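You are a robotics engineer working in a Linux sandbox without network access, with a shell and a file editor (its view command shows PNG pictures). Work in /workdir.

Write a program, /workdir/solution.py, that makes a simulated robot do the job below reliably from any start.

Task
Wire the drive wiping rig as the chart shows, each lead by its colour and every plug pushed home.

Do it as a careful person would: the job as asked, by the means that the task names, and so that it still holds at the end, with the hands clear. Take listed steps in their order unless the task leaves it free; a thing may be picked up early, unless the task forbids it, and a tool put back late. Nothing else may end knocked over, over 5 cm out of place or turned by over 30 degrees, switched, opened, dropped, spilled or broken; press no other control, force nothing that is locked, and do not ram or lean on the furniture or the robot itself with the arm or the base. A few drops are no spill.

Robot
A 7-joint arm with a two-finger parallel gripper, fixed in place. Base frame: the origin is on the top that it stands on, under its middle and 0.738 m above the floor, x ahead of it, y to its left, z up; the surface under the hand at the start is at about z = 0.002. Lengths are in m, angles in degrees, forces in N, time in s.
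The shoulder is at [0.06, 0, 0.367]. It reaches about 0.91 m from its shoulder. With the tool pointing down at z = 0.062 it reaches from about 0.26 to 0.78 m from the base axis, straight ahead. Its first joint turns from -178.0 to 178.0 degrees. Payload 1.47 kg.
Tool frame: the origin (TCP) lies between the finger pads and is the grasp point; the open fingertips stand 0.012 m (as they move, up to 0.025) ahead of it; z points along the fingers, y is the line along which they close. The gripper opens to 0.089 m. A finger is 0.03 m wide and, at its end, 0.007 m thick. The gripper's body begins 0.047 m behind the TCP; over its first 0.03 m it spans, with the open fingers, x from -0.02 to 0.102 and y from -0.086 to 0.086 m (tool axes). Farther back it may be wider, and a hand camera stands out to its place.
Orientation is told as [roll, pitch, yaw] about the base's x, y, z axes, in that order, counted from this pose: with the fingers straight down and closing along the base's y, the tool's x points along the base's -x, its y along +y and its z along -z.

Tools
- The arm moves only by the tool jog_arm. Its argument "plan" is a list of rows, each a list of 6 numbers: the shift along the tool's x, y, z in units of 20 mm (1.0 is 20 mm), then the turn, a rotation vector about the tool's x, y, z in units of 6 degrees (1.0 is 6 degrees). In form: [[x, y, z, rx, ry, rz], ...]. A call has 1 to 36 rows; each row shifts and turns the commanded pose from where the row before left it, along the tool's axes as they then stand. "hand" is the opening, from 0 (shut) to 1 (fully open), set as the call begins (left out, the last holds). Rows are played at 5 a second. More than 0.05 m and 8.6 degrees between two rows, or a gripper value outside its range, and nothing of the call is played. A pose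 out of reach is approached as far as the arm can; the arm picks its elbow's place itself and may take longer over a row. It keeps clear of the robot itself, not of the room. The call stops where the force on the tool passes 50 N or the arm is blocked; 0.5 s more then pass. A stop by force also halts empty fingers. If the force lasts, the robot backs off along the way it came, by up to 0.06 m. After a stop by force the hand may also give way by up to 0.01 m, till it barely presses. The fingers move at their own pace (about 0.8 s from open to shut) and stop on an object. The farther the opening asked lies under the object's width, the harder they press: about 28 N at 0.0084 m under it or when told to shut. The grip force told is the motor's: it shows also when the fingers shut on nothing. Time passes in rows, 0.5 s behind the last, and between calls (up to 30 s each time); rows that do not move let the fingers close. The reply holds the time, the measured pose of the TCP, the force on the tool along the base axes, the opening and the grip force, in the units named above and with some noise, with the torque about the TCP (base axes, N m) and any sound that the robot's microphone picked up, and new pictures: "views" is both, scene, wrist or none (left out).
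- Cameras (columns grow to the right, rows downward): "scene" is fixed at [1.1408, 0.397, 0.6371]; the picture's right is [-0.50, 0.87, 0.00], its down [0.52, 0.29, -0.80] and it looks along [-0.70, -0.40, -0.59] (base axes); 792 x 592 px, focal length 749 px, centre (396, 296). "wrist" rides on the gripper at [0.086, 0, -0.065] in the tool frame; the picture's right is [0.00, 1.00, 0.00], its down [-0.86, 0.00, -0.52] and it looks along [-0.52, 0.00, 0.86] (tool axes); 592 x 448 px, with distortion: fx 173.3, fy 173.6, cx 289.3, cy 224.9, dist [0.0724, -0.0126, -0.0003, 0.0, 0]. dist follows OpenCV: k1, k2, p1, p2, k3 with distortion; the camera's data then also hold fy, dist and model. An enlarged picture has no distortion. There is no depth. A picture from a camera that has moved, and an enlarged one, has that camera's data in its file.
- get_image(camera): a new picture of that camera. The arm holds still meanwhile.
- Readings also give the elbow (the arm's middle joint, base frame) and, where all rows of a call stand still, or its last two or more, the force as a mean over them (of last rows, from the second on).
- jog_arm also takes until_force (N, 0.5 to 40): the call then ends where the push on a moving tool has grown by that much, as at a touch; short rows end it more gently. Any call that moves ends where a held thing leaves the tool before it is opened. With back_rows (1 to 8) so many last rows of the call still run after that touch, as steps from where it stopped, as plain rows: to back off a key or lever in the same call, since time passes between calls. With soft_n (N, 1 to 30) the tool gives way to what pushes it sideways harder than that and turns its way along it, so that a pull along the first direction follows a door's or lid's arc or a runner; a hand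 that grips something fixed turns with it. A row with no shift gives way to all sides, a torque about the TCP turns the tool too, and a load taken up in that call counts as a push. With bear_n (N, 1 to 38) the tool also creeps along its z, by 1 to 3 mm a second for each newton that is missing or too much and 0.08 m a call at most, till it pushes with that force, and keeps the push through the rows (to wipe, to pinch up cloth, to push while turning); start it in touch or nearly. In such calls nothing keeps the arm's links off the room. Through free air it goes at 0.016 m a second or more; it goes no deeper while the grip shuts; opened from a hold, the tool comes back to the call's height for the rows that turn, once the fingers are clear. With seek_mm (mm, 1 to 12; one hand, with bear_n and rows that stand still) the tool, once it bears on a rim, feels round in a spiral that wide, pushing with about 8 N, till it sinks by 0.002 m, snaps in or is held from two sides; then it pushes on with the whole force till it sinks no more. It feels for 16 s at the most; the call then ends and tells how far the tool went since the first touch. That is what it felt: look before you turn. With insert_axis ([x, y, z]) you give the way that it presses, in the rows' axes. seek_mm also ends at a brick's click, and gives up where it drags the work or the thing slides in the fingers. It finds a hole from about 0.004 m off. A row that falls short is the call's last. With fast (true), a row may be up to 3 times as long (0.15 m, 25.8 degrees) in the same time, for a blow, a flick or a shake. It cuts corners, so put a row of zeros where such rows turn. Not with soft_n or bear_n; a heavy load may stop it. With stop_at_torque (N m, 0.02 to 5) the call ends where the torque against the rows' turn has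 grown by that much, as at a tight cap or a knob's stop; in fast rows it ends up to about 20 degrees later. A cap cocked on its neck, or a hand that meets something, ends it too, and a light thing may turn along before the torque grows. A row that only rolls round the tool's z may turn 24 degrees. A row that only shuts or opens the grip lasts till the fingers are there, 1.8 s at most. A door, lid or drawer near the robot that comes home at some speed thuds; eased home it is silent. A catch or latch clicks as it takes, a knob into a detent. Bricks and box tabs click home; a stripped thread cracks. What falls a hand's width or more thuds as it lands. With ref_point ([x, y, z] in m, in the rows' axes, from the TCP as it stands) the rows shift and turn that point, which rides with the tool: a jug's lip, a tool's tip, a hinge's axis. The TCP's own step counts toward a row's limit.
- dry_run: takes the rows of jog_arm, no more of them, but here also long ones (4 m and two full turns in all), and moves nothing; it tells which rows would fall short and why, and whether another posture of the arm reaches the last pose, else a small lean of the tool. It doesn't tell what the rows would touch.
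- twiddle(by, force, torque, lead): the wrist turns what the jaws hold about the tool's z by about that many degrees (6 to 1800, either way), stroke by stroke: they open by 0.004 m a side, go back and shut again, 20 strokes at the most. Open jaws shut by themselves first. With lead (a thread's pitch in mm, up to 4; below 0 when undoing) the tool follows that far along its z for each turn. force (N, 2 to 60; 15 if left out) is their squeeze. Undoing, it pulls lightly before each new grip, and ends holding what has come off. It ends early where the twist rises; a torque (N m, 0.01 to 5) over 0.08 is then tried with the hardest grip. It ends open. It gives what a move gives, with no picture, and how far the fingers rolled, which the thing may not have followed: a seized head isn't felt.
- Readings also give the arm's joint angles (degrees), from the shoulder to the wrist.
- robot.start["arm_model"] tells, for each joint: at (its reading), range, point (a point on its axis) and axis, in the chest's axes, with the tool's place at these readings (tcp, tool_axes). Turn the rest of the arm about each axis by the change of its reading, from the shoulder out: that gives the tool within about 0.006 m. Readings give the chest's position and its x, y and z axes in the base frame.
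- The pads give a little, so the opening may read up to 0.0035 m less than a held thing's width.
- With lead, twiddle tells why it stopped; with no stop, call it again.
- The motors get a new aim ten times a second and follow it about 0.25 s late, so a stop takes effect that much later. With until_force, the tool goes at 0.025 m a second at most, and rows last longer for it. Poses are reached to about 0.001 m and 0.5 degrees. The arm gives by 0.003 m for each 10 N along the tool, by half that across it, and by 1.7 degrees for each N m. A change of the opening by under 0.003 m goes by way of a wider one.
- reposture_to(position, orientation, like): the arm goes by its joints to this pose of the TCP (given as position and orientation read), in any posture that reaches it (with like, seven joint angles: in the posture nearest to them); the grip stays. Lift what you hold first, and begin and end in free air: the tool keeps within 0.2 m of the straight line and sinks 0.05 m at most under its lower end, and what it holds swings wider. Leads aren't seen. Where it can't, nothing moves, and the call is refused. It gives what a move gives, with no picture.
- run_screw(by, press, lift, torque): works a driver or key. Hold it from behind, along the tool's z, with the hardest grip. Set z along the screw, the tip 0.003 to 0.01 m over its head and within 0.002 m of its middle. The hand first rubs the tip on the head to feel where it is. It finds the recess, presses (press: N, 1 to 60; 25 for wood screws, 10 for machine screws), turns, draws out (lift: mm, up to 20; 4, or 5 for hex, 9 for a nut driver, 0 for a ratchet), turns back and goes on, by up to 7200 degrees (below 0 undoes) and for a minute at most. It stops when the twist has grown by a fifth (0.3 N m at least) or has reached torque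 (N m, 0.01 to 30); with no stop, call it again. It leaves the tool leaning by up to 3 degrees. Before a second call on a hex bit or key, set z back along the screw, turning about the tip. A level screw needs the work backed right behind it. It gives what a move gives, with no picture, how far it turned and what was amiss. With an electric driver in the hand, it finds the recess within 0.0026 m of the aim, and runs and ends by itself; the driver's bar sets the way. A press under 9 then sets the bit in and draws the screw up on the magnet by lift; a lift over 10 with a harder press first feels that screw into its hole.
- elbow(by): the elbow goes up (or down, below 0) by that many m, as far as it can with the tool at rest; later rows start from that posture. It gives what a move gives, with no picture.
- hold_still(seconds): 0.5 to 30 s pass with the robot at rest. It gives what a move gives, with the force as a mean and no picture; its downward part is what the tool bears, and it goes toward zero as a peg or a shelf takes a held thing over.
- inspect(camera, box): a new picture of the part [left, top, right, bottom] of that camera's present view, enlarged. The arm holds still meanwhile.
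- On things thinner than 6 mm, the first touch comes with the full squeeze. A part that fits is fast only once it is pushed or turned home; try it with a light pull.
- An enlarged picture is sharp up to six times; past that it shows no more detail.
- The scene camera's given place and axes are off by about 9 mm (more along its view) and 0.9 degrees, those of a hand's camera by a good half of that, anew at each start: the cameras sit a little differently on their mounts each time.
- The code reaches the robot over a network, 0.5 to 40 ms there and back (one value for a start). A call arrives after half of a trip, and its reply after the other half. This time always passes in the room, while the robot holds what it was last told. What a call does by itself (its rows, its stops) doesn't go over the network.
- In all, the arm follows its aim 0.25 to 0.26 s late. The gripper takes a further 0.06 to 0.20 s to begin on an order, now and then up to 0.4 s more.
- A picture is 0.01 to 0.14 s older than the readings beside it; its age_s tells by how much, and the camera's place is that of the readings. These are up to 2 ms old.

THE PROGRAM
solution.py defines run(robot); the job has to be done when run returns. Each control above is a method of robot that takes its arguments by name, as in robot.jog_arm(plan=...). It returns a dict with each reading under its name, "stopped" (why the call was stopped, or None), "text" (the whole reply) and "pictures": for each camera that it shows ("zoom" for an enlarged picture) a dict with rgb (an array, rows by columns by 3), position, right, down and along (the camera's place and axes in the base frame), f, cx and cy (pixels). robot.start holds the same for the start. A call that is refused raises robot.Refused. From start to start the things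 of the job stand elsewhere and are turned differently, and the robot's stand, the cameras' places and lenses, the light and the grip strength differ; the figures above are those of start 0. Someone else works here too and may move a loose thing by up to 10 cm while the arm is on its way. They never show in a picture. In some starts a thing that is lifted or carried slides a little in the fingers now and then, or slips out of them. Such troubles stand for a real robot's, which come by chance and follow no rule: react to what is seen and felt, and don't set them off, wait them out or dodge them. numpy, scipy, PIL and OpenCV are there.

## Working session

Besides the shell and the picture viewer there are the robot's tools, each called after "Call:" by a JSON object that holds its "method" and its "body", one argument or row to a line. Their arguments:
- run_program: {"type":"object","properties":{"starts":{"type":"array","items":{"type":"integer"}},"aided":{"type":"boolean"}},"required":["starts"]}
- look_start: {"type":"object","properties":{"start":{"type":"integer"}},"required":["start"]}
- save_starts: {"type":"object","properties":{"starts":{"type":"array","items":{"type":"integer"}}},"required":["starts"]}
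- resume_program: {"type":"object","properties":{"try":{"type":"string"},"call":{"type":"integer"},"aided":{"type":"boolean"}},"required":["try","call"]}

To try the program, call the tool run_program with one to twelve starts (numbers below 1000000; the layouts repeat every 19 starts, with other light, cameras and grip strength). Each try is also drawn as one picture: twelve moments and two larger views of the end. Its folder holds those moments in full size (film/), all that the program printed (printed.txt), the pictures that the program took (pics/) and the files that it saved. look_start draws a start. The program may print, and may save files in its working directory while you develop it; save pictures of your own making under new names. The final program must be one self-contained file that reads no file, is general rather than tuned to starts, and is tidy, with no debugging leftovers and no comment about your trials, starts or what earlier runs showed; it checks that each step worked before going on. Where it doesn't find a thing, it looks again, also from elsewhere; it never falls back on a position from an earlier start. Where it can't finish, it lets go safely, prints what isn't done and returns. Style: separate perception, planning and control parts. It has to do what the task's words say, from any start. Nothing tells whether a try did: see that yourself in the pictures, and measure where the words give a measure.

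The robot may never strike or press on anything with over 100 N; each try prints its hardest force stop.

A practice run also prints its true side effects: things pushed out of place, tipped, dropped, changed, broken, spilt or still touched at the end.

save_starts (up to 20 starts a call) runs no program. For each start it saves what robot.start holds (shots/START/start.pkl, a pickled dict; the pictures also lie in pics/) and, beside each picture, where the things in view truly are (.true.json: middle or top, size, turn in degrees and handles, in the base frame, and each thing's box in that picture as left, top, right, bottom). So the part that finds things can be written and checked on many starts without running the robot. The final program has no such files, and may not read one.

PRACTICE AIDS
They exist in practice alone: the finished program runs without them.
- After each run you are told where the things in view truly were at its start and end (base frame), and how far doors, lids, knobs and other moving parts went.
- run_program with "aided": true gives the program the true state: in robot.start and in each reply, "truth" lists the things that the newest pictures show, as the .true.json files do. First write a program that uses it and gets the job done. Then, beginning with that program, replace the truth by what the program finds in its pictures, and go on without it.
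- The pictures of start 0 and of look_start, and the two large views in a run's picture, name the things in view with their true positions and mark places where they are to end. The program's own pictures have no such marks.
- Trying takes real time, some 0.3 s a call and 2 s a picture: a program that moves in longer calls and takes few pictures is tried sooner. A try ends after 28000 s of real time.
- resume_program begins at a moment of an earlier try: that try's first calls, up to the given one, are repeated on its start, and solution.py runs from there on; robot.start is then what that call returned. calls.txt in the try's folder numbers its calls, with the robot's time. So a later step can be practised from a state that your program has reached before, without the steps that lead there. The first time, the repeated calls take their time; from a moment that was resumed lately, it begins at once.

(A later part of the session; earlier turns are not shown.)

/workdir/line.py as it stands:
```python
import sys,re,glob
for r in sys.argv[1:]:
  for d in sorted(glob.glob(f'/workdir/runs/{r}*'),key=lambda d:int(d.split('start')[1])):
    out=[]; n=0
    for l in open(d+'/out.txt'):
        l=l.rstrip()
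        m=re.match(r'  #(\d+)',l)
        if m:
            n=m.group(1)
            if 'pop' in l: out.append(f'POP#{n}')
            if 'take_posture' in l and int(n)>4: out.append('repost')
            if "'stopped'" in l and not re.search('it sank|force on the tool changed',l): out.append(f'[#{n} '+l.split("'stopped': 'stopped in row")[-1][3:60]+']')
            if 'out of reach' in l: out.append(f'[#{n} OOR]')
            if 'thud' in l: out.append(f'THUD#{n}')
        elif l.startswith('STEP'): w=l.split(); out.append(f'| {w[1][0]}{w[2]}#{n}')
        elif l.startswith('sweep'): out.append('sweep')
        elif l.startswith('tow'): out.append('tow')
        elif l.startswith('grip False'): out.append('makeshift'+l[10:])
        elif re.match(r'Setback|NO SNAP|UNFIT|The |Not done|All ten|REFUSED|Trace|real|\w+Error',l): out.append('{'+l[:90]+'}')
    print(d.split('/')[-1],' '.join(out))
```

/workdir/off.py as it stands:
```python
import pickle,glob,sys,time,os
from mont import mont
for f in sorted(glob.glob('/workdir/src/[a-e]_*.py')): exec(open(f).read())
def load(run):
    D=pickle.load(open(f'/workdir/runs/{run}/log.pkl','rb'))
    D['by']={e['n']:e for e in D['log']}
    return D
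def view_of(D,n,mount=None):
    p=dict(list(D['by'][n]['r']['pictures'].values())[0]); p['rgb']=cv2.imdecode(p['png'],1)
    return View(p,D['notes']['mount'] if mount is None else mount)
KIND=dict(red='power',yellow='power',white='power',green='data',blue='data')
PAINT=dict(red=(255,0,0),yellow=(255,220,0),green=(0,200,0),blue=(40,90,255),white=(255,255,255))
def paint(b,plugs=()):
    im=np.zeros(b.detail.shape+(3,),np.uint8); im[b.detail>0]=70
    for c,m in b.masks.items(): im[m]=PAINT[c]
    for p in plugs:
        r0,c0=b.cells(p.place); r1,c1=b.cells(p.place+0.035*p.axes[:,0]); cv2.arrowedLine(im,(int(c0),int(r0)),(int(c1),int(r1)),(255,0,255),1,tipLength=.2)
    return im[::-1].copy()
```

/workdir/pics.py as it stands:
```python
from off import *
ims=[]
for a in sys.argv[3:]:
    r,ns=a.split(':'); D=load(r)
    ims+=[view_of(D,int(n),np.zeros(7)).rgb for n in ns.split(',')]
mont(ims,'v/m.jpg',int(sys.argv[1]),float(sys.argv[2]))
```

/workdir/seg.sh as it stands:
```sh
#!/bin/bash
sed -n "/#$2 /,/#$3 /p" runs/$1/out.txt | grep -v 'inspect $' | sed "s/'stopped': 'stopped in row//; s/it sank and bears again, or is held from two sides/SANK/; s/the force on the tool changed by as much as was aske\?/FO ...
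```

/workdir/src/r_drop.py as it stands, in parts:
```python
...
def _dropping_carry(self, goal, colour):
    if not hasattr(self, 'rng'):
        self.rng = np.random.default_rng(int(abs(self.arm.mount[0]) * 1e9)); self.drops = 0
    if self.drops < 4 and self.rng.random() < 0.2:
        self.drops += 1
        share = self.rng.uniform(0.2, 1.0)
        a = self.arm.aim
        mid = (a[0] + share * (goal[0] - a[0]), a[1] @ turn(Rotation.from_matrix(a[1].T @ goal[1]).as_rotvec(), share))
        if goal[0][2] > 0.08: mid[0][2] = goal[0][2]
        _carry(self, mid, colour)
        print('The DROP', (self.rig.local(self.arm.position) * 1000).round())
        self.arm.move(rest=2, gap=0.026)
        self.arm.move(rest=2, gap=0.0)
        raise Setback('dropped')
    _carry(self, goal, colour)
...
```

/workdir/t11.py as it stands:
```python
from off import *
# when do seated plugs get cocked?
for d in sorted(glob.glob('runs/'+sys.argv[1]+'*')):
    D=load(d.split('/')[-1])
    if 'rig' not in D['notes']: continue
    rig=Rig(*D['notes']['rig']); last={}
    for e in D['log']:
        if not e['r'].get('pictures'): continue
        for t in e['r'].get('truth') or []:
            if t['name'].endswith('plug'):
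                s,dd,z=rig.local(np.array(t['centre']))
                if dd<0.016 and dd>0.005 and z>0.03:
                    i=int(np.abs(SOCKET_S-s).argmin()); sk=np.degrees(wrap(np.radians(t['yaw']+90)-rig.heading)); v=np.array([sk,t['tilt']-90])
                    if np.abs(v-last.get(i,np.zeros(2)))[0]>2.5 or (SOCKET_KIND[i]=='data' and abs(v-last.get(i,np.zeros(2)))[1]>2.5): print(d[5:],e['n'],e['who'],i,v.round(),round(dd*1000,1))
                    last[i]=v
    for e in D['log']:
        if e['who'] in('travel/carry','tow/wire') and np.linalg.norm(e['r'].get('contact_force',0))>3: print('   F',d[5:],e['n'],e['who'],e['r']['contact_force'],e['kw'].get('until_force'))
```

Call:
{"method": "run_program", "body": {
  "starts": [57,58,59,60,61,62,63,64,67,70],
  "aided": true
}}

```text
start 57: the program ran to its end; ended at 530 s after 336 calls; force stops 0; side effects: none; picture: runs/015_start57/film.png
truly, at the start (base frame, m): green data lead middle [0.698, 0.131, 0.005]; green lead plug middle [0.798, 0.043, 0.01], turned -148.0 degrees; green lead plug middle [0.733, 0.003, 0.01], turned -148.0 degrees; yellow power lead middle [0.742, 0.07, 0.012]; yellow lead plug middle [0.715, -0.057, 0.01], turned 152.0 degrees; yellow lead plug middle [0.648, -0.022, 0.01], turned 152.0 degrees; red power lead middle [0.564, 0.11, 0.005]; red lead plug middle [0.56, -0.023, 0.01], turned 162.0 degrees; red lead plug middle [0.487, 0.001, 0.01], turned 162.0 degrees; blue data lead middle [0.324, 0.115, 0.005]; blue lead plug middle [0.411, 0.014, 0.01], turned -156.0 degrees; blue lead plug middle [0.341, -0.017, 0.01], turned -156.0 degrees; white power lead middle [0.305, 0.156, 0.005]; white lead plug middle [0.29, 0.024, 0.01], turned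 157.0 degrees; white lead plug middle [0.22, 0.054, 0.01], turned 157.0 degrees; wiring chart middle [0.513, -0.372, 0.135], turned -179.0 degrees
truly, at the end (base frame, m): green data lead middle [0.694, 0.019, 0.017]; green lead plug middle [0.704, -0.101, 0.037], turned 178.0 degrees; green lead plug middle [0.633, -0.101, 0.038], turned 180.0 degrees; yellow power lead middle [0.605, 0.001, 0.028]; yellow lead plug middle [0.747, -0.102, 0.038], turned -179.0 degrees; yellow lead plug middle [0.459, -0.102, 0.038], turned 180.0 degrees; red power lead middle [0.492, 0.013, 0.017]; red lead plug middle [0.557, -0.102, 0.038], turned -180.0 degrees; red lead plug middle [0.497, -0.102, 0.038], turned -179.0 degrees; blue data lead middle [0.473, 0.012, 0.019]; blue lead plug middle [0.595, -0.101, 0.038], turned -179.0 degrees; blue lead plug middle [0.351, -0.101, 0.038], turned 180.0 degrees; white power lead middle [0.359, 0.024, 0.018]; white lead plug middle [0.421, -0.101, 0.037], turned -180.0 degrees; white lead plug middle [0.307, -0.101, 0.039], turned -180.0 degrees; wiring chart middle [0.513, -0.372, 0.135], turned -179.0 degrees

start 58: the program ran to its end; ended at 506 s after 319 calls; force stops 0; side effects: none; picture: runs/015_start58/film.png
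truly, at the start (base frame, m): green data lead middle [0.573, -0.549, 0.005]; green lead plug middle [0.525, -0.673, 0.009], turned 142.0 degrees; green lead plug middle [0.464, -0.626, 0.01], turned 142.0 degrees; yellow power lead middle [0.509, -0.324, 0.005]; yellow lead plug middle [0.456, -0.445, 0.01], turned 140.0 degrees; yellow lead plug middle [0.398, -0.396, 0.01], turned 140.0 degrees; red power lead middle [0.461, -0.228, 0.005]; red lead plug middle [0.378, -0.332, 0.01], turned 125.0 degrees; red lead plug middle [0.334, -0.27, 0.01], turned 125.0 degrees; blue data lead middle [0.332, -0.099, 0.007]; blue lead plug middle [0.305, -0.227, 0.01], turned 150.0 degrees; blue lead plug middle [0.239, -0.189, 0.01], turned 150.0 degrees; white power lead middle [0.418, -0.054, -0.002]; white lead plug middle [0.333, -0.156, 0.01], turned 124.0 degrees; white lead plug middle [0.291, -0.093, 0.01], turned 124.0 degrees; wiring chart middle [0.063, -0.521, 0.135], turned 137.0 degrees
truly, at the end (base frame, m): green data lead middle [0.494, -0.39, 0.019]; green lead plug middle [0.425, -0.498, 0.038], turned 135.0 degrees; green lead plug middle [0.376, -0.449, 0.038], turned 135.0 degrees; yellow power lead middle [0.429, -0.354, 0.023]; yellow lead plug middle [0.456, -0.529, 0.038], turned 136.0 degrees; yellow lead plug middle [0.253, -0.326, 0.038], turned 135.0 degrees; red power lead middle [0.382, -0.279, 0.017]; red lead plug middle [0.322, -0.395, 0.038], turned 135.0 degrees; red lead plug middle [0.279, -0.353, 0.038], turned 135.0 degrees; blue data lead middle [0.342, -0.255, 0.022]; blue lead plug middle [0.349, -0.421, 0.038], turned 136.0 degrees; blue lead plug middle [0.177, -0.249, 0.038], turned 134.0 degrees; white power lead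 middle [0.278, -0.173, 0.019]; white lead plug middle [0.226, -0.299, 0.038], turned 135.0 degrees; white lead plug middle [0.145, -0.218, 0.038], turned 135.0 degrees; wiring chart middle [0.063, -0.521, 0.135], turned 137.0 degrees
truly, parts that move: parts box lid flap turns from 90 (shut) to 0 (open) degrees: 0 at the start, 0 to 0 on the way, 0 at the end

start 59: the program ran to its end; ended at 487 s after 296 calls; force stops 0; side effects: none; picture: runs/015_start59/film.png
truly, at the start (base frame, m): green data lead middle [0.753, 0.137, 0.005]; green lead plug middle [0.819, 0.021, 0.01], turned -166.0 degrees; green lead plug middle [0.745, 0.004, 0.01], turned -173.0 degrees; yellow power lead middle [0.648, 0.177, 0.005]; yellow lead plug middle [0.669, 0.055, 0.01], turned 173.0 degrees; yellow lead plug middle [0.604, 0.045, 0.01], turned 172.0 degrees; red power lead middle [0.453, 0.136, 0.005]; red lead plug middle [0.547, 0.042, 0.01], turned -152.0 degrees; red lead plug middle [0.481, 0.006, 0.01], turned -152.0 degrees; blue data lead middle [0.456, 0.218, 0.004]; blue lead plug middle [0.53, 0.107, 0.01], turned -163.0 degrees; blue lead plug middle [0.457, 0.085, 0.01], turned -164.0 degrees; white power lead middle [0.241, 0.138, 0.005]; white lead plug middle [0.292, 0.015, 0.01], turned -174.0 degrees; white lead plug middle [0.217, 0.007, 0.01], turned -174.0 degrees; wiring chart middle [0.547, -0.305, 0.135], turned -180.0 degrees
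truly, at the end (base frame, m): green data lead middle [0.67, 0.074, 0.018]; green lead plug middle [0.703, -0.051, 0.038], turned 180.0 degrees; green lead plug middle [0.633, -0.051, 0.038], turned -180.0 degrees; yellow power lead middle [0.601, 0.053, 0.024]; yellow lead plug middle [0.747, -0.052, 0.038], turned -180.0 degrees; yellow lead plug middle [0.459, -0.052, 0.038], turned -180.0 degrees; red power lead middle [0.526, 0.073, 0.017]; red lead plug middle [0.557, -0.052, 0.038], turned -179.0 degrees; red lead plug middle [0.497, -0.052, 0.038], turned -180.0 degrees; blue data lead middle [0.474, 0.062, 0.02]; blue lead plug middle [0.595, -0.051, 0.038], turned -179.0 degrees; blue lead plug middle [0.351, -0.051, 0.038], turned 180.0 degrees; white power lead middle [0.362, 0.059, 0.021]; white lead plug middle [0.307, -0.052, 0.038], turned 180.0 degrees; white lead plug middle [0.421, -0.052, 0.038], turned -179.0 degrees; wiring chart middle [0.547, -0.305, 0.135], turned -180.0 degrees
truly, parts that move: parts box lid flap turns from 90 (shut) to 0 (open) degrees: 0 at the start, 0 to 0 on the way, 0 at the end

start 60: the program ran to its end; ended at 485 s after 291 calls; force stops 0; side effects: none; picture: runs/015_start60/film.png
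truly, at the start (base frame, m): green data lead middle [0.783, 0.113, 0.005]; green lead plug middle [0.831, -0.011, 0.01], turned -176.0 degrees; green lead plug middle [0.755, -0.016, 0.01], turned -176.0 degrees; yellow power lead middle [0.665, 0.144, 0.005]; yellow lead plug middle [0.668, 0.011, 0.01], turned 165.0 degrees; yellow lead plug middle [0.595, 0.031, 0.01], turned 165.0 degrees; red power lead middle [0.451, 0.165, 0.005]; red lead plug middle [0.546, 0.072, 0.01], turned -151.0 degrees; red lead plug middle [0.48, 0.035, 0.01], turned -151.0 degrees; blue data lead middle [0.324, 0.109, 0.005]; blue lead plug middle [0.352, -0.021, 0.01], turned 176.0 degrees; blue lead plug middle [0.276, -0.016, 0.01], turned 174.0 degrees; white power lead middle [0.274, 0.183, 0.006]; white lead plug middle [0.265, 0.052, 0.01], turned 156.0 degrees; white lead plug middle [0.193, 0.076, 0.01], turned 160.0 degrees
truly, at the end (base frame, m): green data lead middle [0.612, 0.074, 0.019]; green lead plug middle [0.653, -0.051, 0.038], turned -179.0 degrees; green lead plug middle [0.583, -0.051, 0.038], turned 180.0 degrees; yellow power lead middle [0.554, 0.053, 0.023]; yellow lead plug middle [0.697, -0.052, 0.038], turned -180.0 degrees; yellow lead plug middle [0.409, -0.052, 0.038], turned -180.0 degrees; red power lead middle [0.486, 0.073, 0.017]; red lead plug middle [0.507, -0.052, 0.038], turned 180.0 degrees; red lead plug middle [0.447, -0.052, 0.038], turned -180.0 degrees; blue data lead middle [0.423, 0.062, 0.02]; blue lead plug middle [0.545, -0.051, 0.038], turned -180.0 degrees; blue lead plug middle [0.301, -0.051, 0.038], turned 180.0 degrees; white power lead middle [0.319, 0.074, 0.019]; white lead plug middle [0.371, -0.052, 0.038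], turned -180.0 degrees; white lead plug middle [0.257, -0.052, 0.038], turned -180.0 degrees

start 61: the program ran to its end; ended at 543 s after 339 calls; force stops 0; side effects: none; picture: runs/015_start61/film.png
truly, at the start (base frame, m): green data lead middle [0.775, 0.115, 0.004]; green lead plug middle [0.816, -0.012, 0.01], turned -179.0 degrees; green lead plug middle [0.74, -0.014, 0.01], turned -179.0 degrees; yellow power lead middle [0.671, 0.028, 0.005]; yellow lead plug middle [0.679, -0.104, 0.01], turned 167.0 degrees; yellow lead plug middle [0.605, -0.087, 0.01], turned 167.0 degrees; red power lead middle [0.492, 0.062, 0.005]; red lead plug middle [0.546, -0.048, 0.01], turned -157.0 degrees; red lead plug middle [0.476, -0.078, 0.01], turned -157.0 degrees; blue data lead middle [0.372, 0.131, 0.003]; blue lead plug middle [0.447, 0.003, 0.01], turned -162.0 degrees; blue lead plug middle [0.353, 0.012, 0.01], turned -164.0 degrees; white power lead middle [0.29, 0.046, 0.005]; white lead plug middle [0.287, -0.087, 0.01], turned 161.0 degrees; white lead plug middle [0.215, -0.063, 0.01], turned 161.0 degrees
truly, at the end (base frame, m): green data lead middle [0.679, -0.026, 0.02]; green lead plug middle [0.703, -0.151, 0.038], turned 180.0 degrees; green lead plug middle [0.633, -0.151, 0.038], turned -180.0 degrees; yellow power lead middle [0.604, -0.047, 0.022]; yellow lead plug middle [0.747, -0.152, 0.038], turned -179.0 degrees; yellow lead plug middle [0.459, -0.152, 0.038], turned 180.0 degrees; red power lead middle [0.56, -0.033, 0.017]; red lead plug middle [0.557, -0.152, 0.038], turned -180.0 degrees; red lead plug middle [0.497, -0.152, 0.038], turned -180.0 degrees; blue data lead middle [0.471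, -0.038, 0.019]; blue lead plug middle [0.595, -0.151, 0.038], turned -179.0 degrees; blue lead plug middle [0.351, -0.151, 0.038], turned 179.0 degrees; white power lead middle [0.369, -0.026, 0.02]; white lead plug middle [0.421, -0.152, 0.038], turned -180.0 degrees; white lead plug middle [0.307, -0.152, 0.038], turned -180.0 degrees
truly, parts that move: parts box lid flap turns from 90 (shut) to 0 (open) degrees: 0 at the start, 0 to 0 on the way, 0 at the end

start 62: the program ran to its end; ended at 526 s after 327 calls; force stops 0; side effects: none; picture: runs/015_start62/film.png
truly, at the start (base frame, m): green data lead middle [0.757, 0.127, 0.005]; green lead plug middle [0.8, 0.0, 0.01], turned -178.0 degrees; green lead plug middle [0.724, -0.002, 0.01], turned -178.0 degrees; yellow power lead middle [0.716, 0.065, 0.006]; yellow lead plug middle [0.715, -0.062, 0.01], turned 166.0 degrees; yellow lead plug middle [0.641, -0.043, 0.01], turned 166.0 degrees; red power lead middle [0.549, 0.086, 0.005]; red lead plug middle [0.561, -0.046, 0.01], turned 169.0 degrees; red lead plug middle [0.487, -0.032, 0.01], turned 169.0 degrees; blue data lead middle [0.419, 0.081, 0.005]; blue lead plug middle [0.429, -0.052, 0.01], turned 167.0 degrees; blue lead plug middle [0.355, -0.035, 0.01], turned 167.0 degrees; white power lead middle [0.23, 0.102, 0.005]; white lead plug middle [0.297, -0.013, 0.01], turned -167.0 degrees; white lead plug middle [0.223, -0.031, 0.01], turned -167.0 degrees; wiring chart middle [0.548, -0.366, 0.135], turned 178.0 degrees
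truly, at the end (base frame, m): green data lead middle [0.678, 0.024, 0.019]; green lead plug middle [0.703, -0.101, 0.038], turned 180.0 degrees; green lead plug middle [0.633, -0.101, 0.038], turned -180.0 degrees; yellow power lead middle [0.607, 0.002, 0.021]; yellow lead plug middle [0.746, -0.1, 0.037], turned -176.0 degrees; yellow lead plug middle [0.459, -0.102, 0.038], turned 179.0 degrees; red power lead middle [0.536, 0.023, 0.018]; red lead plug middle [0.557, -0.102, 0.038], turned -180.0 degrees; red lead plug middle [0.497, -0.102, 0.038], turned -180.0 degrees; blue data lead middle [0.473, 0.012, 0.021]; blue lead plug middle [0.595, -0.101, 0.038], turned -179.0 degrees; blue lead plug middle [0.351, -0.101, 0.038], turned 180.0 degrees; white power lead middle [0.369, 0.024, 0.019]; white lead plug middle [0.421, -0.102, 0.038], turned -180.0 degrees; white lead plug middle [0.307, -0.102, 0.038], turned -180.0 degrees; wiring chart middle [0.548, -0.366, 0.135], turned 178.0 degrees
truly, parts that move: parts box right lid wing turns from 90 (shut) to 0 (open) degrees: 0 at the start, 0 to 0 on the way, 0 at the end

start 63: the program ran to its end; ended at 522 s after 318 calls; force stops 0; side effects: none; picture: runs/015_start63/film.png
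truly, at the start (base frame, m): green data lead middle [0.729, 0.134, 0.006]; green lead plug middle [0.813, 0.031, 0.01], turned -161.0 degrees; green lead plug middle [0.742, 0.001, 0.01], turned -157.0 degrees; yellow power lead middle [0.701, 0.171, 0.005]; yellow lead plug middle [0.692, 0.039, 0.01], turned 160.0 degrees; yellow lead plug middle [0.62, 0.065, 0.01], turned 160.0 degrees; red power lead middle [0.55, 0.127, 0.005]; red lead plug middle [0.565, -0.005, 0.01], turned 170.0 degrees; red lead plug middle [0.49, 0.009, 0.01], turned 170.0 degrees; blue data lead middle [0.296, 0.133, 0.005]; blue lead plug middle [0.386, 0.036, 0.01], turned -160.0 degrees; blue lead plug middle [0.318, 0.002, 0.01], turned -154.0 degrees; white power lead middle [0.266, 0.16, 0.006]; white lead plug middle [0.268, 0.028, 0.01], turned 169.0 degrees; white lead plug middle [0.195, 0.047, 0.01], turned 165.0 degrees; parts box lid flap middle [0.06, 0.052, 0.002], turned to 0.0 degrees (shut 90.0, open 0.0)
truly, at the end (base frame, m): green data lead middle [0.671, 0.074, 0.018]; green lead plug middle [0.703, -0.051, 0.038], turned 180.0 degrees; green lead plug middle [0.633, -0.051, 0.038], turned 180.0 degrees; yellow power lead middle [0.602, 0.052, 0.021]; yellow lead plug middle [0.747, -0.052, 0.038], turned -180.0 degrees; yellow lead plug middle [0.459, -0.052, 0.038], turned 180.0 degrees; red power lead middle [0.5, 0.068, 0.016]; red lead plug middle [0.557, -0.052, 0.038], turned -179.0 degrees; red lead plug middle [0.497, -0.052, 0.038], turned -180.0 degrees; blue data lead middle [0.47, 0.062, 0.022]; blue lead plug middle [0.594, -0.051, 0.039], turned -178.0 degrees; blue lead plug middle [0.351, -0.051, 0.038], turned -180.0 degrees; white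 power lead middle [0.358, 0.073, 0.019]; white lead plug middle [0.421, -0.052, 0.038], turned -180.0 degrees; white lead plug middle [0.307, -0.052, 0.038], turned -180.0 degrees; wiring chart middle [0.507, -0.318, 0.135], turned 176.0 degrees
truly, parts that move: parts box lid flap turns from 90 (shut) to 0 (open) degrees: 0 at the start, 0 to 0 on the way, 0 at the end

start 64: the program ran to its end; ended at 590 s after 347 calls; force stops 0; side effects: none; picture: runs/015_start64/film.png
truly, at the start (base frame, m): green data lead middle [0.637, -0.359, 0.0]; green lead plug middle [0.578, -0.489, 0.01], turned 145.0 degrees; green lead plug middle [0.533, -0.421, 0.01], turned 144.0 degrees; yellow power lead middle [0.573, -0.417, 0.005]; yellow lead plug middle [0.462, -0.493, 0.01], turned 107.0 degrees; yellow lead plug middle [0.441, -0.42, 0.01], turned 110.0 degrees; red power lead middle [0.462, -0.372, 0.005]; red lead plug middle [0.405, -0.492, 0.01], turned 138.0 degrees; red lead plug middle [0.348, -0.441, 0.01], turned 138.0 degrees; blue data lead middle [0.449, -0.221, 0.004]; blue lead plug middle [0.393, -0.342, 0.01], turned 139.0 degrees; blue lead plug middle [0.336, -0.292, 0.01], turned 139.0 degrees; white power lead middle [0.338, -0.116, 0.004]; white lead plug middle [0.232, -0.196, 0.01], turned 110.0 degrees; white lead plug middle [0.205, -0.125, 0.01], turned 110.0 degrees; wiring chart middle [0.108, -0.636, 0.135], turned 136.0 degrees
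truly, at the end (base frame, m): green data lead middle [0.488, -0.453, 0.018]; green lead plug middle [0.426, -0.569, 0.038], turned 135.0 degrees; green lead plug middle [0.376, -0.519, 0.038], turned 136.0 degrees; yellow power lead middle [0.429, -0.425, 0.023]; yellow lead plug middle [0.456, -0.6, 0.038], turned 136.0 degrees; yellow lead plug middle [0.253, -0.396, 0.039], turned 135.0 degrees; red power lead middle [0.393, -0.36, 0.017]; red lead plug middle [0.322, -0.466, 0.038], turned 135.0 degrees; red lead plug middle [0.28, -0.423, 0.038], turned 135.0 degrees; blue data lead middle [0.345, -0.327, 0.02]; blue lead plug middle [0.349, -0.492, 0.038], turned 135.0 degrees; blue lead plug middle [0.178, -0.32, 0.038], turned 132.0 degrees; white power lead middle [0.271, -0.238, 0.018]; white lead plug middle [0.226, -0.369, 0.038], turned 135.0 degrees; white lead plug middle [0.145, -0.289, 0.038], turned 135.0 degrees
truly, parts that move: parts box left lid wing turns from 90 (shut) to 0 (open) degrees: 0 at the start, 0 to 0 on the way, 0 at the end

start 67: the program ran to its end; ended at 495 s after 306 calls; force stops 0; side effects: none; picture: runs/015_start67/film.png
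truly, at the start (base frame, m): green data lead middle [0.673, 0.206, 0.005]; green lead plug middle [0.752, 0.095, 0.01], turned -159.0 degrees; green lead plug middle [0.691, 0.083, 0.01], turned -150.0 degrees; yellow power lead middle [0.61, 0.12, 0.006]; yellow lead plug middle [0.684, 0.011, 0.01], turned -161.0 degrees; yellow lead plug middle [0.611, -0.014, 0.01], turned -163.0 degrees; red power lead middle [0.45, 0.108, 0.009]; red lead plug middle [0.55, 0.025, 0.01], turned -146.0 degrees; red lead plug middle [0.488, -0.018, 0.01], turned -146.0 degrees; blue data lead middle [0.426, 0.187, 0.005]; blue lead plug middle [0.416, 0.054, 0.01], turned 159.0 degrees; blue lead plug middle [0.346, 0.081, 0.01], turned 160.0 degrees; white power lead middle [0.3, 0.128, 0.005]; white lead plug middle [0.315, -0.004, 0.01], turned 172.0 degrees; white lead plug middle [0.24, 0.01, 0.01], turned 169.0 degrees
truly, at the end (base frame, m): green data lead middle [0.621, 0.048, 0.024]; green lead plug middle [0.703, -0.051, 0.038], turned -179.0 degrees; green lead plug middle [0.633, -0.051, 0.038], turned -180.0 degrees; yellow power lead middle [0.603, 0.053, 0.025]; yellow lead plug middle [0.747, -0.052, 0.038], turned -179.0 degrees; yellow lead plug middle [0.459, -0.052, 0.038], turned 180.0 degrees; red power lead middle [0.526, 0.073, 0.019]; red lead plug middle [0.557, -0.052, 0.038], turned 180.0 degrees; red lead plug middle [0.497, -0.052, 0.038], turned -179.0 degrees; blue data lead middle [0.473, 0.062, 0.023]; blue lead plug middle [0.595, -0.051, 0.038], turned -180.0 degrees; blue lead plug middle [0.351, -0.051, 0.038], turned 179.0 degrees; white power lead middle [0.367, 0.074, 0.019]; white lead plug middle [0.421, -0.052, 0.038], turned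 -179.0 degrees; white lead plug middle [0.307, -0.052, 0.038], turned -180.0 degrees; wiring chart middle [0.461, -0.316, 0.135], turned -176.0 degrees
truly, parts that move: parts box lid flap turns from 90 (shut) to 0 (open) degrees: 0 at the start, 0 to 0 on the way, 0 at the end

start 70: the program ran to its end; ended at 580 s after 350 calls; force stops 0; side effects: none; picture: runs/015_start70/film.png
truly, at the start (base frame, m): green data lead middle [0.617, -0.369, 0.003]; green lead plug middle [0.554, -0.485, 0.01], turned 135.0 degrees; green lead plug middle [0.5, -0.432, 0.01], turned 135.0 degrees; yellow power lead middle [0.484, -0.406, 0.005]; yellow lead plug middle [0.43, -0.527, 0.01], turned 139.0 degrees; yellow lead plug middle [0.372, -0.477, 0.01], turned 139.0 degrees; red power lead middle [0.377, -0.283, 0.005]; red lead plug middle [0.352, -0.414, 0.01], turned 152.0 degrees; red lead plug middle [0.284, -0.379, 0.01], turned 152.0 degrees; blue data lead middle [0.31, -0.207, 0.005]; blue lead plug middle [0.261, -0.332, 0.01], turned 142.0 degrees; blue lead plug middle [0.201, -0.285, 0.01], turned 142.0 degrees; white power lead middle [0.257, -0.117, 0.005]; white lead plug middle [0.189, -0.232, 0.01], turned 133.0 degrees; white lead plug middle [0.137, -0.177, 0.01], turned 133.0 degrees
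truly, at the end (base frame, m): green data lead middle [0.477, -0.446, 0.018]; green lead plug middle [0.426, -0.569, 0.038], turned 135.0 degrees; green lead plug middle [0.376, -0.519, 0.038], turned 135.0 degrees; yellow power lead middle [0.429, -0.425, 0.024]; yellow lead plug middle [0.456, -0.6, 0.038], turned 136.0 degrees; yellow lead plug middle [0.253, -0.396, 0.038], turned 135.0 degrees; red power lead middle [0.388, -0.355, 0.017]; red lead plug middle [0.322, -0.466, 0.038], turned 135.0 degrees; red lead plug middle [0.28, -0.423, 0.038], turned 134.0 degrees; blue data lead middle [0.342, -0.325, 0.02]; blue lead plug middle [0.349, -0.492, 0.038], turned 136.0 degrees; blue lead plug middle [0.177, -0.32, 0.038], turned 135.0 degrees; white power lead middle [0.269, -0.261, 0.022]; white lead plug middle [0.145, -0.289, 0.038], turned 135.0 degrees; white lead plug middle [0.226, -0.369, 0.038], turned 136.0 degrees; wiring chart middle [0.129, -0.648, 0.135], turned 133.0 degrees
truly, parts that move: parts box left lid wing turns from 90 (shut) to 0 (open) degrees: 0 at the start, 0 to 0 on the way, 0 at the end; parts box right lid wing turns from 90 (shut) to 0 (open) degrees: 0 at the start, 0 to 0 on the way, 0 at the end
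```

```bash
cd /workdir && python3 line.py 015 | sed 's/ {Setback: dropped.}//g; s/The DROP/DROP/g'
```

```text
015_start57 | r4#21 | r5#43 | w2#64 | w0#84 [#93 93 travel/carry t151 p[230.6  69.2  64.6] o[0.2, -6.9, -1] {Setback: the hand was stopped on its way.} repost | w0#104 {DROP [-218.   55.   66.]} | y9#122 {DROP [218.  81.  89.]} | w0#138 | b1#157 {DROP [-183.   90.   89.]} | b6#174 sweep | b1#197 | y3#218 | g8#239 | g7#258 sweep {Setback: the green plug has moved.} | g7#269 sweep makeshift 18.1 {DROP [164. 103.  44.]} | y9#288 sweep | g7#310 {All ten plugs are home.} {real time 938}
015_start58 | r4#21 | r5#41 {DROP [30. 63. 74.]} | r5#58 | b1#76 {DROP [-176.   90.   88.]} | y9#91 | y3#111 | g8#132 tow | g7#147 {DROP [111.  94.  87.]} | b6#163 | b1#182 repost | w2#205 tow | w0#221 sweep {DROP [-158.  179.   88.]} | g8#240 | g7#258 | w2#277 | w0#296 {All ten plugs are home.} {real time 833}
015_start59 | w0#20 | g7#38 | g8#58 makeshift 19.6 | g8#73 | b6#94 sweep | w2#117 makeshift 15.9 repost | b1#135 sweep {DROP [-176.   59.   72.]} | w2#155 | b1#176 | r5#195 sweep | r4#217 | y9#236 {DROP [162. 116.  87.]} THUD#246 | y3#252 | y9#271 sweep {All ten plugs are home.} {real time 879}
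015_start60 | r5#21 | r4#40 | g7#60 | g8#81 makeshift 18.6 | g8#96 | y9#115 sweep {DROP [220.  60.  76.]} | y3#135 sweep {DROP [-3. 99. 86.]} | y9#153 | y3#175 | b1#193 sweep | b6#216 | w2#235 | w0#255 tow | w0#269 {All ten plugs are home.} {real time 825}
015_start61 | r4#21 {DROP [-35.  82.  88.]} | r5#36 | r4#58 {DROP [-29.  80.  87.]} | b1#73 {DROP [-178.  132.   87.]} | y9#89 {DROP [220.  51.  64.]} | g8#106 makeshift 20.1 | r4#121 | b1#139 | b6#159 | w2#177 | w0#197 repost | y3#218 sweep | g7#240 makeshift 17.8 | y9#255 | g7#277 tow | g8#293 sweep | g7#313 sweep {All ten plugs are home.} {real time 947}
015_start62 | r4#21 {DROP [-31.  64.  77.]} | r5#39 | r4#59 {DROP [-28.  71.  88.]} | b1#76 {DROP [-177.   62.   74.]} | w0#95 makeshift 15.4 repost | y9#113 {DROP [201.  65.  88.]} | r4#128 | b6#146 | b1#165 | w2#183 | w0#203 | y3#224 | y9#246 | g8#264 | g7#284 sweep {Setback: the green plug is caught or has slipped.} | g7#303 sweep {All ten plugs are home.} {real time 845}
015_start63 | r4#21 | r5#39 {DROP [31. 78. 88.]} | r5#54 | g7#73 | g8#93 {DROP [219.  91.  88.]} | g8#108 {DROP [176.  69.  78.]} | w2#125 {DROP [-106.   60.   71.]} | g8#143 sweep | y9#164 tow | w2#180 | y3#198 sweep | y9#219 sweep | w0#240 | b6#259 | b1#277 sweep makeshift 18.2 | b1#295 {All ten plugs are home.} {real time 963}
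015_start64 | r4#21 | r5#39 {DROP [86. 64. 87.]} | r5#55 | g7#73 | g8#92 sweep {DROP [175.  52.  67.]} | w0#111 | w2#132 sweep | g8#155 {DROP [176.  73.  87.]} | b6#170 sweep | b1#193 {DROP [-177.   47.   62.]} | b1#210 | g8#230 | y3#249 sweep {NO SNAP} {NO SNAP} repost | y9#284 | y3#303 sweep {The blue plug in socket 7 is seated anew.} POP#333 {All ten plugs are home.} {real time 1064}
015_start67 | r5#21 | r4#42 | w2#62 {DROP [-178.   72.   86.]} | y9#77 | y3#95 | g8#113 | g7#131 sweep | w2#151 | w0#169 {DROP [-234.   79.   88.]} repost | w0#187 | b1#206 {DROP [-177.   68.   79.]} | b6#223 sweep {DROP [ 24. 101.  88.]} | b1#241 | b6#259 {Setback: no way to get hold of the blue lead.} | b6#265 tow | b6#281 sweep {All ten plugs are home.} {real time 883}
015_start70 | b1#21 | r4#40 | r5#58 | w0#80 tow repost | w0#98 sweep {DROP [-220.   42.   63.]} | y9#118 | g8#136 sweep | g7#159 | y3#179 tow | b6#193 {DROP [-44.  76.  88.]} | w2#210 {DROP [-141.   87.   89.]} | w2#226 | w0#246 {DROP [-221.   50.   65.]} repost | b6#266 sweep makeshift 18.1 | y3#284 sweep | b6#305 sweep | w0#326 {All ten plugs are home.} {real time 953}
```

```bash
cd /workdir && grep -h "#9[23] " runs/015_start57/out.txt | cut -c1-260; python3 - <<'EOF'
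import pickle
D=pickle.load(open('/workdir/runs/015_start57/log.pkl','rb'))
for e in D['log']:
    if e['n'] in (92,93): print(e['r']['stopped'], e['r']['joint angles'])
EOF
python3 t11.py 015 | awk '$NF>=12.0'; grep "^seat 9" runs/015_start62/out.txt | tail -1; ./seg.sh 015_start62 291 299 | cut -c1-150;  ./seg.sh 015_start64 258 274 | cut -c1-170; python3 pics.py 4 0.55 015_start62:286,290 015_start64:251,255
```

```text
  #92 grasp/pick_up t149 p[223.1  62.9  29.8] o[0.2, -6.9, -112.7] F[-0.1 -0.2  0.2] g14.7 j19,34 
  #93 travel/carry t151 p[230.6  69.2  64.6] o[0.2, -6.9, -112.7] F[-0.4  0.3  0.1] g14.7 j31,-5 {'stopped': "stopped in row 3: the arm was blocked (arm near the robot's body); the", 'stops so far': 1}
None [-15.8, 18.8, 19.0, 166.8, -98.5, 12.5, 34.1]
stopped in row 3: the arm was blocked (arm near the robot's body); the commanded pose is now the measured one [-19.8, 1.9, 31.0, 176.6, -51.0, 8.7, -5.2]
015_start62 301 survey/search 9 [4. 2.] 12.8
015_start64 191 survey/search 6 [1. 6.] 12.7
seat 9 proud 1.2 yellow [745.8 -95.6  37.9] h-86 pitch1.4 a0.92 | err [0.6 0.1 1. ] h-86.0 tilt92
 #291 settle/grasp t472 p[693.8 -4.3 44.7] o[0.0, -0.2, -86.5] F[ 0.2 -0.4 0.5] g22.9 
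 #292 settle/grasp t473 p[693.6 -3.4 44.3] o[0.0, -0.2, -86.5] F[-0.1 0.1 -0.4] g22.9 
 #293 grasp/pick_up t475 p[694.3 -3.5 32.1] o[0.1, 0.3, -86.6] F[-0.1 -0.3 -0.6] g22.9 
 #294 grasp/pick_up t476 p[694.3 -3.6 31.6] o[0.1, 0.3, -86.5] F[-0.5 -0.1 1.6] g17.9 
grip True 17.9
 #295 pick_up/wire t478 p[693.1 19.8 35.3] o[0.3, -0.3, -87.0] F[ 0.2 -2.2 0. ] g17.9 { 5: FORCE'}
Setback: the green plug is caught or has slipped.
 #296 recover/wire_all t479 p[693.2 19.9 35.5] o[0.4, 0.1, -86.6] F[ 0.4 -2.4 0.3] g17.9 
 #297 recover/wire_all t480 p[694.1 20. 32.5] o[0.4, 0.1, -86.6] F[ 0.6 -2.3 0. ] g17.9 { 3: FORCE'}
 #298 let_go/recover t482 p[693.1 20.9 31.8] o[0.4, 0.0, -86.6] F[ 0.3 -2. 1. ] g23.4 
 #299 rise/let_go t483 p[693.7 19.7 88.3] o[0.2, 0.5, -86.6] F[-0.3 -0.3 -0.6] g23.0 
 #258 grasp/pick_up t446 p[ 413.2 -366. 31.8] o[0.0, -0.1, 177.7] F[-0.2 -0.1 0.4] g15.2 
grip True 15.2
 #259 travel/carry t448 p[ 302.4 -345.5 87.6] o[0.0, -8.1, -134.7] F[ 0.2 -0.5 -0.4] g15.2 
 #260 travel/carry t450 p[ 277.2 -373. 59.1] o[0.3, -7.9, -135.0] F[ 0.2 -0.4 0.3] g15.2 
expected yellow [ 272.1 -378.3 35.9] h-135 pitch0.0 a0.00 | err [ 3.7 0.3 -1.1] h225.0 tilt102
held yellow [ 275.5 -374.8 37.3] h-135 pitch4.0 a0.65 | err [-1.1 0.2 0.6] h225.0 tilt102
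 #262 settle/insert t451 p[ 270.8 -378.7 60.5] o[0.3, -7.9, -135.1] F[-0.8 -0.1 -0.4] g15.2 
 #263 push_home/insert t460 p[ 261.8 -387.3 56.6] o[-0.3, -7.1, -134.3] F[ 5. 6.6 -1.3] g14.8 { 3: SANK; ', 'went': [-0.0035, -0.0026, -0.0031]}
pushed yellow [ 256.8 -392.3 33.3] h-134 pitch-0.8 a0.67
 #264 push_home/insert t462 p[ 260.7 -387.8 56.8] o[-0.5, -6.8, -133.8] F[ 0.9 0.8 -1.4] g14.8 { 9: FORCE'}
NO SNAP
 #265 back_out/insert t464 p[ 275.6 -373.2 56.2] o[-0.4, -7.3, -134.4] F[ 0.3 -0.2 -0.3] g14.8 
 #266 settle/back_out t465 p[ 277.3 -372.8 60.4] o[0.3, -8.2, -134.9] F[ 0.1 0.7 -0.2] g14.8 
expected yellow [ 272.1 -378.2 37.2] h-135 pitch0.3 a0.00 | err [ 3.7 0.2 -1.8] h225.0 tilt102
held yellow [ 275.5 -374.5 38.6] h-135 pitch4.6 a0.70 | err [-1.4 0.1 0. ] h225.0 tilt102
 #268 settle/insert t466 p[ 269.5 -378.9 60.2] o[0.1, -7.7, -135.4] F[ 0.3 0.2 -0.5] g14.8 
 #269 settle/insert t467 p[ 270.8 -378.9 60.7] o[-0.1, -8.1, -135.0] F[-0.2 0.2 0. ] g14.8 
 #270 push_home/insert t474 p[ 261.5 -387.6 56.5] o[-0.3, -7.3, -134.5] F[ 5.2 6.7 -1.6] g14.8 { 3: SANK; ', 'went': [-0.0037, -0.0028, -0.0034]}
pushed yellow [ 256.4 -392.6 33.2] h-135 pitch-0.6 a0.16
 #271 push_home/insert t476 p[ 261.1 -388. 57.1] o[-0.7, -6.7, -134.1] F[-0.2 0.6 -0.1] g14.8 { 8: FORCE'}
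NO SNAP
 #272 back_out/insert t478 p[ 276.5 -374.3 56. ] o[-0.6, -7.7, -134.6] F[0.4 0.2 0.2] g14.8 
 #273 settle/back_out t479 p[ 277.8 -371.9 60.1] o[0.0, -8.0, -135.2] F[ 0. -0.2 -0.8] g14.8 
 #274 travel/carry t482 p[ 375.3 -370.8 47.3] o[0.2, -0.5, -135.3] F[0.4 0.7 0. ] g14.8 
```

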